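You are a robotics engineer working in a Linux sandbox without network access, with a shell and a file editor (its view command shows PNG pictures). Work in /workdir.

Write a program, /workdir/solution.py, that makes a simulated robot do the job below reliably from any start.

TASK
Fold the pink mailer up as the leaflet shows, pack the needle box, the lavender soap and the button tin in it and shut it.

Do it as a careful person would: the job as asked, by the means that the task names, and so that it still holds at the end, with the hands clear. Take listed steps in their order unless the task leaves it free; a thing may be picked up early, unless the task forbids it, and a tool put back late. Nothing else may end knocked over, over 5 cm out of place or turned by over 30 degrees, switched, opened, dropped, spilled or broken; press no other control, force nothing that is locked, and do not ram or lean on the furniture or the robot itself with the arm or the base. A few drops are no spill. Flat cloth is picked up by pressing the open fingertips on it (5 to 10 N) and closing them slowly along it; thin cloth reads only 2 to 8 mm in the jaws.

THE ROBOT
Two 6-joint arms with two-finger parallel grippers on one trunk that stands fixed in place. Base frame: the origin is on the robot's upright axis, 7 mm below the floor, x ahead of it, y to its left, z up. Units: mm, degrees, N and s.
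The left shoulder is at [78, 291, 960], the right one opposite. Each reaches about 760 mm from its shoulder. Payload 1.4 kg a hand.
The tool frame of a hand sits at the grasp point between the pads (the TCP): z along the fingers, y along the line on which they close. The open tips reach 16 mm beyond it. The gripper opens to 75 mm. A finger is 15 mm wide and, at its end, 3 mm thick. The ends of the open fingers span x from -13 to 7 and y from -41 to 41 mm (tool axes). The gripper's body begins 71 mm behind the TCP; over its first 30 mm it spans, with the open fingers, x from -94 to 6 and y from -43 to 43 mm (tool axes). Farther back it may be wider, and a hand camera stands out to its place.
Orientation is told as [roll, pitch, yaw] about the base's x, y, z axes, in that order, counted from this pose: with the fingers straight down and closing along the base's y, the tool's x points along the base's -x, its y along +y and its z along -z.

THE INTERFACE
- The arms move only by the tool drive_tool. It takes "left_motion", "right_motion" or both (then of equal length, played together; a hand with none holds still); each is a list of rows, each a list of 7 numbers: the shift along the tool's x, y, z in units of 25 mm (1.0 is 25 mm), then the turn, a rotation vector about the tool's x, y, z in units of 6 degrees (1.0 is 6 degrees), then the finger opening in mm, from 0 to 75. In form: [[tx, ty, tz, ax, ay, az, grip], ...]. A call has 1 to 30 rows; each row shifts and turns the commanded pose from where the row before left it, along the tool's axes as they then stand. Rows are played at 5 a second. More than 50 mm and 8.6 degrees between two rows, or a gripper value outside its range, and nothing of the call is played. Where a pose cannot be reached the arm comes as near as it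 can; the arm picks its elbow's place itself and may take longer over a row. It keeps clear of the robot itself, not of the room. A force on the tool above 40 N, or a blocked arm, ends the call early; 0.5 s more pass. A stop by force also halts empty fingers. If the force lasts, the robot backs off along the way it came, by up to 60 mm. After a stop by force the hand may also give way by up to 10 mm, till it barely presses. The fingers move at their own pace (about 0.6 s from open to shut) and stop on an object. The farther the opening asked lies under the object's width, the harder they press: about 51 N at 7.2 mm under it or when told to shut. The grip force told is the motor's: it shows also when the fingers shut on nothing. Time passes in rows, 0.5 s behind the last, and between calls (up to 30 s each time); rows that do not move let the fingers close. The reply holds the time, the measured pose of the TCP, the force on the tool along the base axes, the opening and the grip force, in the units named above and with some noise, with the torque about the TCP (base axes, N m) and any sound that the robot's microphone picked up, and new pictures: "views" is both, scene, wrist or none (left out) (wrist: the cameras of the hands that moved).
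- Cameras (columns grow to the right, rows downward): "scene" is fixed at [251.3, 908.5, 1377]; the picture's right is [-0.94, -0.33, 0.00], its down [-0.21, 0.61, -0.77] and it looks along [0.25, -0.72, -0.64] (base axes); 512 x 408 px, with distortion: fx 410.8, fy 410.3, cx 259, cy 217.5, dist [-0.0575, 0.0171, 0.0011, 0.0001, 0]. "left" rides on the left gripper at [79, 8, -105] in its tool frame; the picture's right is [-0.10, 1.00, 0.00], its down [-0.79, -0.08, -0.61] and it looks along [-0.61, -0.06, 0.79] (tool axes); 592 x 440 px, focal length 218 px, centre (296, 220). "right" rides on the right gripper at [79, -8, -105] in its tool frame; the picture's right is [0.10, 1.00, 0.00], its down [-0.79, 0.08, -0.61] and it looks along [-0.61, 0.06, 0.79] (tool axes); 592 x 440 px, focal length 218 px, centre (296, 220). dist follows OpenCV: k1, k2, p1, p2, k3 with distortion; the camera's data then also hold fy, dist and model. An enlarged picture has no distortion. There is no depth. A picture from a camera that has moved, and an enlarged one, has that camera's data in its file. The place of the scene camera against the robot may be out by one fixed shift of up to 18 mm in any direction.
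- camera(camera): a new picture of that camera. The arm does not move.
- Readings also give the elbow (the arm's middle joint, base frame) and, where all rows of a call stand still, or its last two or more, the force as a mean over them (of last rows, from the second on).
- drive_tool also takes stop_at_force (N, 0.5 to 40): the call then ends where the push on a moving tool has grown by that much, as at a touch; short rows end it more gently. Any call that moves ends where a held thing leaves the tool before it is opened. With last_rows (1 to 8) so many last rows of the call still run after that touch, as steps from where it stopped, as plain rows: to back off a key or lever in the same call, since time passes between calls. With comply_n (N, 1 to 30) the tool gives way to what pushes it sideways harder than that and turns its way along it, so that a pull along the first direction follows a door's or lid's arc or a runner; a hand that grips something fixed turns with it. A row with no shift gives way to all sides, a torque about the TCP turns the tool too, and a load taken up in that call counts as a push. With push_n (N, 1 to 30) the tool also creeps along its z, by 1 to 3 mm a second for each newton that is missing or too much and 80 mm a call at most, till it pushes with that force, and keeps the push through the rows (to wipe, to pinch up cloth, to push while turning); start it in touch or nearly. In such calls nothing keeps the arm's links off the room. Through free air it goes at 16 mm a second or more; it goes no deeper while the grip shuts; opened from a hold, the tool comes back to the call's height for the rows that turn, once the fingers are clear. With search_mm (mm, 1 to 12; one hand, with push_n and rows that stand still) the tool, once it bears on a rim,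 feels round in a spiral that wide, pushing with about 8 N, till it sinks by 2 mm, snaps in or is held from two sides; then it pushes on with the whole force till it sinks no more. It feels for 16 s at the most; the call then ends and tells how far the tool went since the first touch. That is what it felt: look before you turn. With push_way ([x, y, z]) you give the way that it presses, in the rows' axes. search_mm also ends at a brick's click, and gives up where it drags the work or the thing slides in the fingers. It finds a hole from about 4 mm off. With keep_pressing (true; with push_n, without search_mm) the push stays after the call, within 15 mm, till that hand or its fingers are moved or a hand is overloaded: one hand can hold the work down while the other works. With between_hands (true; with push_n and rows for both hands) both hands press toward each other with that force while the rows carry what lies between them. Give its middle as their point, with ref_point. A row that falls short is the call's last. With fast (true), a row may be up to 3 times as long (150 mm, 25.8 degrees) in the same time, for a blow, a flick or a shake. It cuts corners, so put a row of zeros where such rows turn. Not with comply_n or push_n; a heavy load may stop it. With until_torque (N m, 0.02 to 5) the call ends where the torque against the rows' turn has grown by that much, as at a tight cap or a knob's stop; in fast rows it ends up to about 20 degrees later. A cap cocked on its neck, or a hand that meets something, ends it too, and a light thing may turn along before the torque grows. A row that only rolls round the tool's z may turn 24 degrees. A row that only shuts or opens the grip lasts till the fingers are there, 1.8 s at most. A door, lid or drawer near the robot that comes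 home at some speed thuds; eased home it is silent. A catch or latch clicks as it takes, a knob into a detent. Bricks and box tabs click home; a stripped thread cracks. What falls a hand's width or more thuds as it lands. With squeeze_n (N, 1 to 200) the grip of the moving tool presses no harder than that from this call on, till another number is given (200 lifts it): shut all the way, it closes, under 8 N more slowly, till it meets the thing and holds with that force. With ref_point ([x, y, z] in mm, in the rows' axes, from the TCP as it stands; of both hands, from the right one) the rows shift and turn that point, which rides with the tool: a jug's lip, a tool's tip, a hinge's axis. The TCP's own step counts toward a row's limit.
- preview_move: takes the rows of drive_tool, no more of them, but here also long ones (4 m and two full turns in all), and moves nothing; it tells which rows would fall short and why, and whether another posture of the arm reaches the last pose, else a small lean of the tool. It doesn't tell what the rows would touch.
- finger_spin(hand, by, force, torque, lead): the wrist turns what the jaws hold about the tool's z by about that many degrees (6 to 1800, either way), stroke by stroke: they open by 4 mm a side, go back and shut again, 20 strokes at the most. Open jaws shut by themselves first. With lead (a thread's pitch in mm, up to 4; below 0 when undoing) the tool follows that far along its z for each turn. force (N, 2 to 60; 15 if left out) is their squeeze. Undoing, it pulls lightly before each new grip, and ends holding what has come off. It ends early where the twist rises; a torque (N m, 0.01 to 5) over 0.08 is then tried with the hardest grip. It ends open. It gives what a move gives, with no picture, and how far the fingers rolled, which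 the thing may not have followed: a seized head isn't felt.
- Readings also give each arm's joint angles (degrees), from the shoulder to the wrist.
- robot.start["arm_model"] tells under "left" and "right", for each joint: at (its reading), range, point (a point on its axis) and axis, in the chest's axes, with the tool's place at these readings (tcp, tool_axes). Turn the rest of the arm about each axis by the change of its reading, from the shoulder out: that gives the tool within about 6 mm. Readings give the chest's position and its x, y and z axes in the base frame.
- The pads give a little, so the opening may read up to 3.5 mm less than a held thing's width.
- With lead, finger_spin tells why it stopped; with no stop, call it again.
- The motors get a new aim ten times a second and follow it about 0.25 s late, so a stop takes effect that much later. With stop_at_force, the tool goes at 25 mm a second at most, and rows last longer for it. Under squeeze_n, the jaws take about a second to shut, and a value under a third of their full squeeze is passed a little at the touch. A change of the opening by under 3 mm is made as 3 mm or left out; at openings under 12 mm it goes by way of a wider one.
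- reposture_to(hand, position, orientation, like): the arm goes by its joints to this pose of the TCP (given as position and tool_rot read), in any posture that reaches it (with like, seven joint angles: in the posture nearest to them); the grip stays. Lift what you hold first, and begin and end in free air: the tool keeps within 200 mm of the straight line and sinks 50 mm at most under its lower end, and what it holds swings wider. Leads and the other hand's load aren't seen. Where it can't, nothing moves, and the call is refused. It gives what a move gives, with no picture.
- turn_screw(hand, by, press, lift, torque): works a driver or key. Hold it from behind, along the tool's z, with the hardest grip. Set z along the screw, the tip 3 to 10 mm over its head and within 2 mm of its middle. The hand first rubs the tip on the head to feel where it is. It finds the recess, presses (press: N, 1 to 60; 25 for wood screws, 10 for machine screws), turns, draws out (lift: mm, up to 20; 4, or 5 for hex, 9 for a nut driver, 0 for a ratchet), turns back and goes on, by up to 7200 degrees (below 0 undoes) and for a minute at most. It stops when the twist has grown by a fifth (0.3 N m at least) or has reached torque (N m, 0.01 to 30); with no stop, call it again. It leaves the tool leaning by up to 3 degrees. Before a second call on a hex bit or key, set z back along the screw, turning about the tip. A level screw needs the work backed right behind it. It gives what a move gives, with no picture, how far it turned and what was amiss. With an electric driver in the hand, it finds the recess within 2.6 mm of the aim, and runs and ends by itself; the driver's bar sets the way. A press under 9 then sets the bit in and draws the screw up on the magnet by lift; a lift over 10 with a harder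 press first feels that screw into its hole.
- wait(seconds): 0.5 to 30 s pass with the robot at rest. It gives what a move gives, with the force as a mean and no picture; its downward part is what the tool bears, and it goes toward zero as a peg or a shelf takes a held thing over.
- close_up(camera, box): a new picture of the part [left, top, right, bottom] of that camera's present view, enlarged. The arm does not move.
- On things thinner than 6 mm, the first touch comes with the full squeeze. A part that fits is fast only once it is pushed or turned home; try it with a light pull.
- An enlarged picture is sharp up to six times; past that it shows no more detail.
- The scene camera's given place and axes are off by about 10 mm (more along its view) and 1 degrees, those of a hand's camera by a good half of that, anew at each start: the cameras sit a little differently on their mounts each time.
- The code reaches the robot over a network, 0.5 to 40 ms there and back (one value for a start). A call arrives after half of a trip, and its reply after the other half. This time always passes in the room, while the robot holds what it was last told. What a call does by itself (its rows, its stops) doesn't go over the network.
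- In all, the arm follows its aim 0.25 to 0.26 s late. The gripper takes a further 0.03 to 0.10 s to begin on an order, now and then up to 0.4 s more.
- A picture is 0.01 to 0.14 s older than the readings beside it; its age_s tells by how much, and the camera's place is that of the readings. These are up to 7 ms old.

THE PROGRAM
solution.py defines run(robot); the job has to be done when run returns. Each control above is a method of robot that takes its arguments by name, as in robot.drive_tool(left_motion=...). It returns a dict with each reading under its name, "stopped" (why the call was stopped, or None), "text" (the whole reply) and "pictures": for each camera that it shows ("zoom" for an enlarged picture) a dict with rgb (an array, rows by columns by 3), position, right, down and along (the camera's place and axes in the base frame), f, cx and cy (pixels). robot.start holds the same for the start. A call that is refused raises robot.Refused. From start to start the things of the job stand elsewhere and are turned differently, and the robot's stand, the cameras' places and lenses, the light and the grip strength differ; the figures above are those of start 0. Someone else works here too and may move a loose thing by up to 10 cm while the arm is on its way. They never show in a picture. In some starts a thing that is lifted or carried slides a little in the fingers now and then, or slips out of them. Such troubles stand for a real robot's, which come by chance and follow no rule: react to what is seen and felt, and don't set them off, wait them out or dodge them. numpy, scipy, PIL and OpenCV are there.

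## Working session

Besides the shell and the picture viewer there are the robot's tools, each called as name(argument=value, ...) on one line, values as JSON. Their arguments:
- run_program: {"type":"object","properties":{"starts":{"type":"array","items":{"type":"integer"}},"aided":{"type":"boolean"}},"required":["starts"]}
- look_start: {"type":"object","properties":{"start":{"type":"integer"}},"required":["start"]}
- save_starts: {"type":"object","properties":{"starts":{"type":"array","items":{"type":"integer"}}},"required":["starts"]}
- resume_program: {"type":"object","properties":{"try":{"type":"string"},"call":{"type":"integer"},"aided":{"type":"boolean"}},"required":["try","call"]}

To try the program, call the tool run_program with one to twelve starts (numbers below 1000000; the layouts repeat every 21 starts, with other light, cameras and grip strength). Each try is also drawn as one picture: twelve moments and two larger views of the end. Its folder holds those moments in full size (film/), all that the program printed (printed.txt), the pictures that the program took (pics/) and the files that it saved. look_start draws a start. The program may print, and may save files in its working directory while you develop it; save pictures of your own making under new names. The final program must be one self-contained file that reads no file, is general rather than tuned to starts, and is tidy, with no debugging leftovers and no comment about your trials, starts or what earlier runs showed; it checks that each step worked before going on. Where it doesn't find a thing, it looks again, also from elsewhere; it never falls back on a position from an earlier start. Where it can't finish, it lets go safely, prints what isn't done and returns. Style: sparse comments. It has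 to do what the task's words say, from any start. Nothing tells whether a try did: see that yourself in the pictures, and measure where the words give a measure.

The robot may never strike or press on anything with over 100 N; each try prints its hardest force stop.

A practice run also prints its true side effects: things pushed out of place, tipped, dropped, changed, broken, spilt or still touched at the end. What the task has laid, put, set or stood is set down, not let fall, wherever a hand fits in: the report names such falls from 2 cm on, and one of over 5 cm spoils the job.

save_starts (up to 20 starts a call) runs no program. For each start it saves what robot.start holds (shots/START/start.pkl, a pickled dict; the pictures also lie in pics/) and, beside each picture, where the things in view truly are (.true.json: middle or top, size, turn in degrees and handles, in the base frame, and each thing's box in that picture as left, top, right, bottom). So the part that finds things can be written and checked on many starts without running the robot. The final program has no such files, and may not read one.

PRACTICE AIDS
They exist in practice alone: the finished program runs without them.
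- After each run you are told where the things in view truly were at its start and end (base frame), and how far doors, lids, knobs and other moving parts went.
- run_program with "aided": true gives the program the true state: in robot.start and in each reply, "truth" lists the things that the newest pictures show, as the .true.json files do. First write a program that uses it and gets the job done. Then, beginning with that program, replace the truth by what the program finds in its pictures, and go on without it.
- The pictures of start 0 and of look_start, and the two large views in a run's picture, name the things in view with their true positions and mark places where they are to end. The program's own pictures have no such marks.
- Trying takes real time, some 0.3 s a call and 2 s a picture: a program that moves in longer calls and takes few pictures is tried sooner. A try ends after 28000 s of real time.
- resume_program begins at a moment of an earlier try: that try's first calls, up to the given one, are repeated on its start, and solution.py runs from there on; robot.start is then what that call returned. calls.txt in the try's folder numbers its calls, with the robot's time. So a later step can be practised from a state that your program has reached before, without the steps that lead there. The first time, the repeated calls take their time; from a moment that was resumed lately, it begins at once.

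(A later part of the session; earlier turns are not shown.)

```bash
cd /workdir && sed -i '/^for y in/d; /^H.table.things/d; /^why/d; s/^for k in(1,2,4,7).*/for k in(2,3,4): explain(H,S[1][:k],H.rig.left)/' /tmp/t.py && OMP_NUM_THREADS=1 python3 /tmp/t.py
```

```text
[334.4 220.7 737.6] y-81.4 front=72 back=36 lid=19 tuck=-1 fe-=-11 w-=1 fe+=-11 [ 365  185 -120]
left 3
   [ 49. -84.  85.] z [-0.4  0.3 -0.9] x [-0.9 -0.1  0.4] [-57.  27. 117.  54.  26.  16.]
   [ 30. -72.  46.] z [-0.4  0.3 -0.9] x [-0.9 -0.1  0.4] [-53.  31. 122.  42.  27.  20.]
left 37
   [ 45. -85.  86.] z [-0.3  0.3 -0.9] x [-0.9 -0.1  0.3] [-56.  21. 122.  48.  24.  19.] plate:6
   [ 30. -72.  46.] z [-0.3  0.3 -0.9] x [-0.9 -0.1  0.3] [-53.  26. 127.  37.  25.  23.]
   [ 30. -72.  46.] z [-0.3  0.3 -0.9] x [-0.9 -0.1  0.3] [-53.  26. 127.  37.  25.  23.] fe+:6@[-58. -10. -58.]
left 56
   [ 45. -85.  86.] z [-0.3  0.3 -0.9] x [-0.9 -0.1  0.3] [-56.  21. 122.  48.  24.  19.] plate:6
   [ 30. -72.  46.] z [-0.3  0.3 -0.9] x [-0.9 -0.1  0.3] [-53.  26. 127.  37.  25.  23.]
   [ 30. -72.  46.] z [-0.3  0.3 -0.9] x [-0.9 -0.1  0.3] [-53.  26. 127.  37.  25.  23.] fe+:6@[-58. -10. -58.]
   [ 30. -72.  46.] z [-0.3  0.3 -0.9] x [-0.9 -0.1  0.3] [-54.  23. 132.  32.  26.  31.] fe+:6@[-58. -10. -58.]
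```

```bash
cd /workdir && cat > /tmp/p.py <<'EOF'
exec(open('exp/ed.py').read())
S,W,J,P='src/55_strokes.py','src/60_work.py','src/70_job.py','src/45_plan.py'
between(S,"def clasps","def wall_grips",'''def clasps(shape, wall, side, force=14):
    """A hold that takes an ear and turns it down onto the floor, which also stands its wall upright."""
    ear, v = (wall + ' ear', side), 1 if wall == 'back' else -1
    stood, edge, rest = shape.folded({wall: 93, ear: 90}), (ear, (side * 131, v * 102), (0, v)), 93 - shape[wall]
    fingers = shape.way(0, sin(8 + v * rest / 2), -cos(8 + v * rest / 2))
    return [dict(leading([stood], edge)[1], at=rim(stood, edge)[0], first=rim(shape, edge)[0], grip=24, push=-force * Z,
                 askew=shape.way(-v * rest, 0), wish=lambda tools: (angle_to(tools[..., 2], fingers) / 20) ** 2)]


''')
between(W,"        above = solve(arm.side, near","        self.holder = arm",'''        axes = turn(point.get('askew', 0 * Z)) @ point['axes']
        above = solve(arm.side, near - 1.5 * self.opening * axes[:, 2], axes)[0]
        pinch = [dict(at=near, step=12), dict(grip=0, rows=7)] if self.opening else []
        self.rig.move(arm, *self.travel(arm, above, self.opening), *pinch, dict(at=point['at'], axes=point['axes'], step=5),
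                      dict(push=point['push'], rows=3), squeeze_n=15)
''')
between(J,"            now, then = (shape.on(('inner'","            return ([[first, *points","            first = dict(points[0], at=points[0]['at'] + mailer.way(75 * side, 0, -8), shape=mailer, push=0 * Z, touch=[])\n")
between(J,"    def fold_ear","    def start_side",'''    def fold_ear(self, wall, side):
        """Fold an ear in, or half of the way where one hand does not reach all of it."""
        def stroke(mailer, end, toll):
            folds = [(angle, 86) for angle in angles(max(mailer[ear] + 15, 26), end, 25)]
            shapes = [mailer.folded(dict(zip((ear, wall), fold))) for fold in folds + [(end, 86), (0.82 * end, 88), (0.63 * end, 93)]]
            points = leading(shapes, (ear, (side * 133, v * 102), (side * 0.6, v)), 28, 32, steady=6, ease=50, first=mailer)
            points[-5].update(rows=12, toll=toll)
            return points

        def recipe(mailer):
            spots = [(-side * u, w) for u, w in ((40, 0), (65, 0), (15, 0), (70, 30), (70, -30), (130, 0), (-150, 0))]
            return [stroke(mailer, 146, 0), stroke(mailer, 98, 14)][:1 + (mailer[ear] < 25)], pins(mailer, spots, 20)

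        ear, v = (wall + ' ear', side), 1 if wall == 'back' else -1
        arm, path = self.prepare(recipe, SQUARE, 30)
        self.guide(arm, path[1:], squeeze_n=8)
        self.look({ear: 0.86 * path[-1]['shape'][ear], wall: 79 - 5 * v})

''')
sub(P,"            cost += 3 / np.maximum","            cost += point.get('toll', 0) + 3 / np.maximum")
sub(J,"backs = [*np.linspace(mailer['back'], 156, 7), 156, 125, 95]","backs = [*np.linspace(mailer['back'], 151, 7), 151, 125, 95]")
sub(J,"if mailer['back'] < 64:","if mailer['back'] < 54:")
sub(J,"self.look({'back': 74, 'lid': -37})","self.look({'back': 72, 'lid': -35})")
sub(S,"ease=25, first=None):","ease=25, first=None, touch=()):")
sub(S,"steady=steady, touch=[edge[0]], step=15","steady=steady, touch=[edge[0], *touch], step=15")
sub(W,"            plan = self.plan([leading(shapes, ('front', (u, -105), (0, -1)), 30) for u in (-30, 30)])","            plan = self.plan([leading(shapes, ('front', (u, -103), (0, -1)), 30, touch=flat) for u in (0, -40, 40)])")
sub(W,"        start = self.mailer.pose\n        for share in","        start, flat = self.mailer.pose, [('front ear', s) for s in (-1, 1) if self.mailer['front ear', s] < 20]\n        for share in")
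sub(W,"(apart(POSES, start) + rest).ravel()","(apart(POSES, start) + rest + beyond(-POSES[..., 0], -375, 5)).ravel()")
sub(J,"self.shove(*self.prepare(recipe, crosswise(self.mailer)), 9)","self.shove(*self.prepare(recipe, crosswise(self.mailer), 16), 9)")
sub(J,"        self.shove(*self.prepare(recipe, crosswise(self.mailer)), 4)\n        self.look({'front': 84})","        self.shove(*self.prepare(recipe, crosswise(self.mailer), 24), 4)\n        self.look({'front': 84})")
sub(J,"self.shove(*self.prepare(recipe, crosswise(self.mailer)), 4)","self.shove(*self.prepare(recipe, crosswise(self.mailer), 12), 4)")
sub(J,"self.shove(*self.prepare(recipe, SQUARE), 3)","self.shove(*self.prepare(recipe, SQUARE, 12), 3)")
sub(J,"self.pry(*self.prepare(recipe, SQUARE))","self.pry(*self.prepare(recipe, SQUARE, 22))")
sub(J,"self.prepare(recipe, vec(420, 40, -88))","self.prepare(recipe, vec(420, 40, -88), 24)")
sub(J,"angles(mailer['back'], 92)","angles(mailer['back'], 84)")
sub(W,"if plan.cost < easy + 2 * attempt:","if plan.cost < easy + 2 * attempt - 10 * self.failures:")
sub(W,"self.holder, self.opening = None, 0","self.holder, self.opening, self.failures = None, 0, 0")
sub(J,"            attempts[task] += 1\n            if attempts[task] > 3:","            self.failures = attempts[task]\n            attempts[task] += 1\n            if self.failures > 3:")
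EOF
python3 /tmp/p.py && ./mk.sh 085_start8/344 'verbose();H.roll_side(1)' && OMP_NUM_THREADS=1 python3 exp/walk.py 18 14 10 0
```

```text
18 1330s cpu 53 shifts 9
10 1275s cpu 35 shifts 7 fold_tuck=28
0 1257s cpu 44 shifts 7 tuck_in=37
14 1534s cpu 135 shifts 16
```

resume_program(try="085_start8", call=344, aided=true)

```text
start 8: the program ran to its end; ended at 912 s after 24 calls; force stops 0; side effects: none; picture: runs/087_start8/film.png
truly, at the start (base frame, mm): pink mailer middle [448.0, 91.0, 747.0], turned -105.0 degrees; needle box middle [539.0, -342.0, 761.0], turned 143.0 degrees; pink mailer inside top [452.0, 90.0, 748.0], turned -105.0 degrees; lavender soap middle [477.0, -414.0, 762.0], turned 134.0 degrees; button tin middle [601.0, -270.0, 762.0], turned 139.0 degrees; pink mailer front wall middle [359.0, 115.0, 747.0], turned to 0.0 degrees (shut 90.0, open 0.0); pink mailer right front ear middle [328.0, -1.0, 747.0], turned to -0.0 degrees (shut 90.0, open 0.0); pink mailer right outer wall middle [413.0, -40.0, 747.0], turned to -0.0 degrees (shut 90.0, open 0.0); pink mailer left front ear middle [391.0, 231.0, 747.0], turned to -0.0 degrees (shut 90.0, open 0.0); pink mailer right wall top middle [403.0, -78.0, 747.0], turned to 0.0 degrees (shut 90.0, open 0.0); pink mailer left outer wall middle [483.0, 221.0, 747.0], turned to -0.0 degrees (shut 90.0, open 0.0); pink mailer right inner wall middle [392.0, -116.0, 747.0], turned to 0.0 degrees (shut 90.0, open 0.0); pink mailer back wall middle [538.0, 66.0, 747.0], turned to -0.0 degrees (shut 90.0, open 0.0); pink mailer right back ear middle [505.0, -49.0, 747.0], turned to 0.0 degrees (shut 90.0, open 0.0); pink mailer left wall top middle [494.0, 260.0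, 747.0], turned to 0.0 degrees (shut 90.0, open 0.0); pink mailer left back ear middle [568.0, 183.0, 747.0], turned to 0.0 degrees (shut 90.0, open 0.0)
truly, at the end (base frame, mm): pink mailer middle [423.0, 15.0, 747.0], turned -80.0 degrees; needle box middle [539.0, -342.0, 761.0], turned 143.0 degrees; pink mailer inside top [427.0, 15.0, 748.0], turned -80.0 degrees; lavender soap middle [477.0, -414.0, 762.0], turned 134.0 degrees; button tin middle [601.0, -270.0, 762.0], turned 139.0 degrees; pink mailer lid middle [513.0, 30.0, 862.0], turned to -40.5 degrees (shut 90.0, open 0.0); pink mailer right wall top middle [439.0, -79.0, 821.0], turned to 81.4 degrees (shut 90.0, open 0.0); pink mailer left lid wing middle [494.0, 143.0, 862.0], turned to -0.0 degrees (shut 90.0, open 0.0); pink mailer right lid wing middle [532.0, -82.0, 862.0], turned to 1.2 degrees (shut 90.0, open 0.0); pink mailer tuck flap middle [570.0, 40.0, 928.0], turned to -1.2 degrees (shut 90.0, open 0.0); pink mailer front wall middle [366.0, 5.0, 783.0], turned to 88.0 degrees (shut 90.0, open 0.0); pink mailer right front ear middle [407.0, -84.0, 783.0], turned to 89.5 degrees (shut 90.0, open 0.0); pink mailer left front ear middle [374.0, 106.0, 783.0], turned to 81.8 degrees (shut 90.0, open 0.0); pink mailer right outer wall middle [440.0, -82.0, 784.0], turned to 89.7 degrees (shut 90.0, open 0.0); pink mailer right inner wall middle [438.0, -75.0, 785.0], turned to 98.0 degrees (shut 90.0, open 0.0); pink mailer back wall middle [479.0, 24.0, 784.0], turned to 90.2 degrees (shut 90.0, open 0.0)
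truly, parts that move: pink mailer front wall turns from 90 (shut) to 0 (open) degrees: 0 at the start, 0 to 91.8 on the way, 88 at the end; pink mailer right front ear turns from 90 (shut) to 0 (open) degrees: -0 at the start, -0 to 90.4 on the way, 89.5 at the end; pink mailer right outer wall turns from 90 (shut) to 0 (open) degrees: -0 at the start, -0 to 90.4 on the way, 89.7 at the end; pink mailer left front ear turns from 90 (shut) to 0 (open) degrees: -0 at the start, -0 to 92.6 on the way, 81.8 at the end; pink mailer right wall top turns from 90 (shut) to 0 (open) degrees: 0 at the start, 0 to 82.3 on the way, 81.4 at the end; pink mailer left outer wall turns from 90 (shut) to 0 (open) degrees: -0 at the start, -0 to 0.2 on the way, -0 at the end; pink mailer right inner wall turns from 90 (shut) to 0 (open) degrees: 0 at the start, 0 to 130.9 on the way, 98 at the end; pink mailer back wall turns from 90 (shut) to 0 (open) degrees: -0 at the start, -0 to 91.3 on the way, 90.2 at the end
== 368 [423, 15, 747] y-80 front=88 lid=-40 fe-=82
DONE
```

```bash
cd /workdir && grep -v "^      " runs/087_start8/log.txt
```

```text
plan 13 right       [-95.  -18.2  43.6] z [ 0.   0.1 -1. ] x [-0.  -1.  -0.1] [-28.  33. 103.  40.   3. -33.] 24
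349 .hold l -93,-16,40 e 2,2,-3 F 0,0,12 w2.5 [413, 12, 747] y-89 front=92 fe-=87 be-=80 fe+=88 be+=81 o+=43 t+=3 i+=31
351 .hook r 83,31,60 e 1,6,5 F 2,-3,4 w40.6 [421, 19, 747] y-83 back=70 fe-=93 fe+=90 be+=91 o+=90 t+=15 i+=106
354 .back l -101,2,35 e -6,-16,-9 F 1,1,8 w2.6 [415, 18, 747] y-80 back=91 fe-=82 be-=83 be+=89 o+=86 t+=12 i+=118
   ## 12 heard: click, click
   ## STOP 12 stopped in row 3 (right hand): the held thing left the tool; the commanded pose is now the measured one
358 .palm r 98,24,13 e 3,-2,1 F 3,1,16 w11.9 [416, 19, 751] y-82 t2 fe-=84 be-=85 o+=90 t+=82 i+=98
== 368 [423, 15, 747] y-80 front=88 lid=-40 fe-=82
DONE
```

```bash
cd /workdir && ls && wc -l src/*
```

```text
__pycache__
bak
build.sh
exp
lg.sh
maps
mk.sh
mont.py
pics
runs
shots
solution.py
src
start0
topv.py
v
  141 src/10_base.py
  170 src/20_arm.py
  195 src/30_model.py
  247 src/40_vision.py
  117 src/42_table.py
  211 src/45_plan.py
   65 src/50_survey.py
  208 src/55_strokes.py
  241 src/60_work.py
  335 src/70_job.py
 1930 total
```

```bash
cd /workdir && cat src/10_base.py src/20_arm.py
```

```text
"""Fold the pink mailer, pack the three things in it and shut it.

Lengths are in mm, angles in degrees, forces in N. The mailer's own axes are u (along its
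length), v (from the front wall to the lid) and w (up), counted from the middle of its floor.
"""
import collections
import contextlib
import functools
import itertools
import re

import cv2
import numpy as np
from scipy import ndimage
from scipy.spatial import distance
from scipy.spatial.transform import Rotation


class Trouble(Exception):
    """A step did not work."""


def vec(*values):
    return np.array(values, float)


X, Y, Z = np.eye(3)
DOWN = np.diag([-1.0, 1.0, -1.0])


def cos(angle):
    return np.cos(np.radians(angle))


def sin(angle):
    return np.sin(np.radians(angle))


def unit(v):
    return v / max(np.linalg.norm(v), 1e-9)


def heading(angle):
    return vec(cos(angle), sin(angle), 0)


def bearing(v):
    return np.degrees(np.arctan2(v[1], v[0]))


def wrap(angle):
    return (angle + 180) % 360 - 180


def turn(vector):
    """The matrix of a rotation vector."""
    return cv2.Rodrigues(np.radians(np.asarray(vector, float)))[0]


def turn_of(matrix):
    return Rotation.from_matrix(matrix).as_rotvec(degrees=True)


def spin(axis, angles):
    """The matrices of turns about one axis."""
    x, y, z = axis
    twist, angles = np.array([[0, -z, y], [z, 0, -x], [-y, x, 0]]), np.radians(angles)[..., None, None]
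    return np.eye(3) + np.sin(angles) * twist + (1 - np.cos(angles)) * (twist @ twist)


def angle_to(ways, way):
    return np.degrees(np.arccos(np.clip(ways @ unit(way), -1, 1)))


def attitude(fingers, camera_side):
    """Tool axes with the fingers along one way and the camera toward another."""
    z = unit(fingers)
    x = unit(camera_side - z * (camera_side @ z))
    return np.stack([x, np.cross(z, x), z], 1)


# ---------------------------------------------------------------- kinematics

SHOULDER = {'left': vec(60, 300, 960), 'right': vec(60, -300, 960)}
UPPER_ARM, FOREARM, WRIST = 264.0, np.hypot(60, 245), 74.0
TIP = vec(-2, 0, 16)
WRIST_TO_TIP = vec(44, 0, 166.5) + TIP
JOINT_LOW = vec(-148, -88, 2, -88, -88, -118)
JOINT_HIGH = vec(148, 118, 175, 88, 88, 118)
LINK_WEIGHTS = vec(0, 31, 9, 4, 4.1, 0)


def chain(side, q):
    """The fingertips' place, the tool's axes and each joint's (point, axis), for one posture or many."""
    q = np.moveaxis(q, -1, 0)
    axes = spin(Z, q[0])
    point = SHOULDER[side] + 20 * axes[..., 0]
    joints = [(SHOULDER[side], Z)]
    for angle, link in zip(q[1:4], (UPPER_ARM * Z, vec(-60, 0, 245), WRIST * Z)):
        joints.append((point, axes[..., 1]))
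        axes = axes @ spin(Y, angle)
        point = point + axes @ link
    joints.append((point, -axes[..., 0]))
    axes = axes @ spin(-X, q[4]) @ spin(Z, q[5])
    joints.append((point, axes[..., 2]))
    return point + axes @ WRIST_TO_TIP, axes, joints


def solve(side, tip, axes):
    """Joint angles for one pose or many, and the degrees left to the nearest limit (below 0: out of reach)."""
    x, y, z = np.moveaxis(tip - axes @ WRIST_TO_TIP - SHOULDER[side], -1, 0)
    swing = np.arctan2(y, x)
    axes = spin(-Z, np.degrees(swing)) @ axes
    pitch = np.arctan2(axes[..., 0, 2], axes[..., 2, 2]) % (2 * np.pi)
    r, h = np.hypot(x, y) - 20 - WRIST * np.sin(pitch), z - WRIST * np.cos(pitch)
    stretch = (r * r + h * h - UPPER_ARM ** 2 - FOREARM ** 2) / (2 * UPPER_ARM * FOREARM)
    bend = np.arccos(np.clip(stretch, -1, 1))
    lift = np.arctan2(r, h) - np.arctan2(FOREARM * np.sin(bend), UPPER_ARM + FOREARM * np.cos(bend))
    elbow = bend + np.arctan2(60, 245)
    axes = spin(-Y, np.degrees(pitch)) @ axes
    sway, roll = np.arctan2(axes[..., 1, 2], axes[..., 2, 2]), np.arctan2(-axes[..., 0, 1], axes[..., 0, 0])
    q = np.degrees(np.stack([swing, lift, elbow, pitch - lift - elbow, sway, roll], -1))
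    slack = np.degrees(bend) - 12 - 100 * np.maximum(stretch - 1, 0)
    return q, np.minimum(np.minimum(q - JOINT_LOW, JOINT_HIGH - q).min(-1), slack)


def torques(side, q, push, spot=0 * Z):
    """The joints' torques (N m) that press with the fingertips, or with a spot that lies some way from them."""
    tip, axes, joints = chain(side, q)
    tip = tip + axes @ spot
    return np.stack([(np.cross(tip - point, push) * axis).sum(-1) for point, axis in joints], -1) / 1000


def own_weight(side, q):
    """The joints' torques (N m) that bear the arm."""
    _, axes, joints = chain(side, q)
    points, ways = np.array(joints).transpose(1, 0, 2)
    links = np.array([0 * Z, *np.diff(points[1:5], axis=0), 100 * axes[:, 2], 0 * Z]) * LINK_WEIGHTS[:, None]
    return (np.cross(np.cumsum(links[::-1], 0)[::-1], Z) * ways).sum(1) / 1000


# ---------------------------------------------------------------- arms

STIFFNESS = vec(80, 80, 80, 10, 10, 10)
TYPICAL_LAG, GEAR_LOSS = vec(0.37, 0.65, 0.6, 0.52, 0.7, 0.6), 0.16
TIP_MARKS = np.array([[3.0, -38.7, 14.5], [3.0, 38.7, 14.5]])


class Arm:
    """One arm. Its poses are true poses of the fingertips: joint offsets and friction are made up for."""

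    def __init__(self, side, reply):
        self.side = side
        self.offsets = np.zeros(6)
        self.mount = np.zeros(6)
        self.lag, self.sag = TYPICAL_LAG.copy(), np.zeros(6)
        self.read(reply)
        self.grip, self.spot, self.load, self.unsure = self.width, 0 * Z, 0, False
        self.restart()

    def read(self, reply):
        axes = Rotation.from_euler('xyz', reply[self.side + '_tool_rot'], degrees=True).as_matrix() @ DOWN
        self.reading = np.array(reply[self.side + '_position'], float) + axes @ TIP, axes
        self.q = solve(self.side, *self.reading)[0]
        self.felt = np.array(reply[self.side + '_contact_force'], float)
        self.width = float(reply[self.side + '_width'])

    def restart(self):
        self.command = self.reading
        self.aim = self.pose
        self.push, self.way, self.trim = np.zeros(3), np.zeros(6), np.zeros(6)

    @property
    def pose(self):
        return chain(self.side, self.q + self.offsets)[:2]

    @property
    def tip(self):
        return self.pose[0]

    def pressing(self, way):
        """How hard the fingertips press one way, from how far they stand off their aim."""
        levers = torques(self.side, self.q, way)
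        return self.push @ way + (self.aim[0] - self.tip) @ way / max(1000 * levers @ (levers / STIFFNESS), 4)

    def joints_for(self, tip, axes):
        q, slack = solve(self.side, tip, axes)
        q = q - self.offsets
        return q, np.minimum(slack + 2, np.minimum(q - JOINT_LOW, JOINT_HIGH - q).min(-1))

    def slack(self, tip, axes):
        return self.joints_for(tip, axes)[1]

    def plan(self, path):
        """One state for each row along waypoints that may name at, axes, push, spot, grip, evenly, step and rows."""
        (tip, axes), push, grip, way, trim = self.aim, self.push, self.grip, self.way, self.trim
        last, spot, states = self.joints_for(tip, axes)[0], self.spot, []
        for point in path:
            shift, swing = point.get('at', tip) - tip, turn_of(axes.T @ point.get('axes', axes))
            more, opening, spot = point.get('push', push) - push, point.get('grip', grip), point.get('spot', spot)
            count = int(np.ceil(max(point.get('rows', 1), np.linalg.norm(shift) / point.get('step', 25),
                                    np.linalg.norm(swing) / 7.5)))
            for grip in np.linspace(grip if 'evenly' in point else opening, opening, count + 1)[1:]:
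                tip, axes, push = tip + shift / count, axes @ turn(swing / count), push + more / count
                q, slack = self.joints_for(tip, axes)
                way = np.clip(way + (q - last) / 0.12, -1, 1)
                trim, last = trim * np.exp(-abs(q - last) / 2), q
                loads = torques(self.side, q, push, spot), own_weight(self.side, q)
                press, weight = np.degrees(loads / STIFFNESS)
                target = q + (self.lag + GEAR_LOSS * abs(press + weight)) * way + self.sag + trim + press
                if slack < 0:
                    raise Trouble(f'the {self.side} hand does not reach {tip.round()}')
                target = np.clip(target, np.maximum(JOINT_LOW + 0.7, [-180, -180, 20, -180, -180, -180]),
                                 JOINT_HIGH - 0.7)
                states.append(dict(command=chain(self.side, target)[:2], aim=(tip, axes),
                                   push=push, grip=grip, spot=spot, way=way, trim=trim))
        return states

    def nudge(self):
        """Lean on the joints that stuck short of the aim."""
        error = self.joints_for(*self.aim)[0] - self.q
        off = abs(error) > vec(0.08, 0.08, 0.1, 0.15, 0.2, 0.5)
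        leaning = np.sign(error) * self.way > 0.9
        self.trim = np.where(off, np.where(leaning, np.clip(self.trim + 0.7 * error, -1, 1), 0), self.trim)
        self.way = np.where(off, np.sign(error), self.way)


def row_toward(start, end):
    """The longest allowed row from one commanded pose toward another, and the pose that it ends in."""
    tcp, axes = start[0] - start[1] @ TIP, start[1]
    shift, swing = end[0] - end[1] @ TIP - tcp, turn_of(axes.T @ end[1])
    count = int(max(np.linalg.norm(shift) / 49, np.linalg.norm(swing) / 8.4)) + 1
    row = [*(axes.T @ shift / count / 25).tolist(), *(swing / count / 6).tolist()]
    axes = axes @ turn(swing / count)
    return row, end if count == 1 else (tcp + shift / count + axes @ TIP, axes)


class Rig:
    """The robot: both arms and the cameras."""

    def __init__(self, robot):
        self.robot = robot
        self.left, self.right = self.arms = Arm('left', robot.start), Arm('right', robot.start)
        self.scene_mount = np.zeros(6)
        self.reply, self.clicks = robot.start, 0

    def other(self, arm):
        return self.right if arm is self.left else self.left

    def take(self, reply):
        self.reply = reply
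        self.clicks += str(reply.get('heard')).count('click')
        for arm in self.arms:
            arm.read(reply)

    def move(self, arm, *path, **options):
        self.move_together({arm: path}, **options)

    def move_together(self, paths, **options):
        plans = {arm: arm.plan(path) for arm, path in paths.items()}
        due, length = 0, max(len(plan) for plan in plans.values())
        while due < length:
            motion, numbers = {arm.side + '_motion': [] for arm in plans}, []
            while due < length and len(numbers) < 30:
                states = [plan[min(due, len(plan) - 1)] for plan in plans.values()]
                for arm, state in zip(plans, states):
                    row, command = row_toward(arm.command, state['command'])
                    motion[arm.side + '_motion'].append(row + [float(state['grip'])])
                    vars(arm).update(state, command=command)
                numbers.append(due)
                due += all(arm.command is state['command'] for arm, state in zip(plans, states))
            self.take(self.robot.drive_tool(**motion, **options))
            stop = self.reply['stopped']
            hitch = stop or ''.join(self.reply[key] for key in self.reply if 'out of reach' in key)
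            for arm in (self.arms if stop else plans if hitch else ()):
                arm.command, arm.unsure = arm.reading, True
                if 'left the tool' not in hitch:
                    arm.restart()
            if 'left the tool' in hitch:  # card slides in the fingers, too: whoever carries checks the grip
                due = numbers[min(int(re.search(r'row (\d+)|$', hitch)[1] or 30), len(numbers)) - 1]
                plans = {arm: plans.get(arm) or arm.plan([{}]) for arm in self.arms}
            elif hitch:
                raise Trouble(hitch)

    def confirm(self, arm):
        """A stop changes the robot's commanded pose: set it to a known one again."""
        if arm.unsure:
            tip, axes = arm.command
            angles = Rotation.from_matrix(axes @ DOWN).as_euler('xyz', degrees=True)
            with contextlib.suppress(self.robot.Refused):
                self.take(self.robot.reposture_to(hand=arm.side, position=(tip - axes @ TIP).tolist(),
                                                  orientation=angles.tolist()))
                arm.unsure = False

    def settle(self, arm, within=1.2, tries=3):
        for _ in range(tries):
            if np.linalg.norm(arm.tip - arm.aim[0]) < within:
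                return
            arm.nudge()
            self.move(arm, {})

    def view(self, arm=None, box=None):
        """A new picture from a hand's camera, or else from the scene camera."""
        name = arm.side if arm else 'scene'
        if box is None:
            picture = self.robot.camera(camera=name)['pictures'][name]
        else:
            picture = self.robot.close_up(camera=name, box=[int(edge) for edge in box])['pictures']['zoom']
        return View(picture, self, arm)
```

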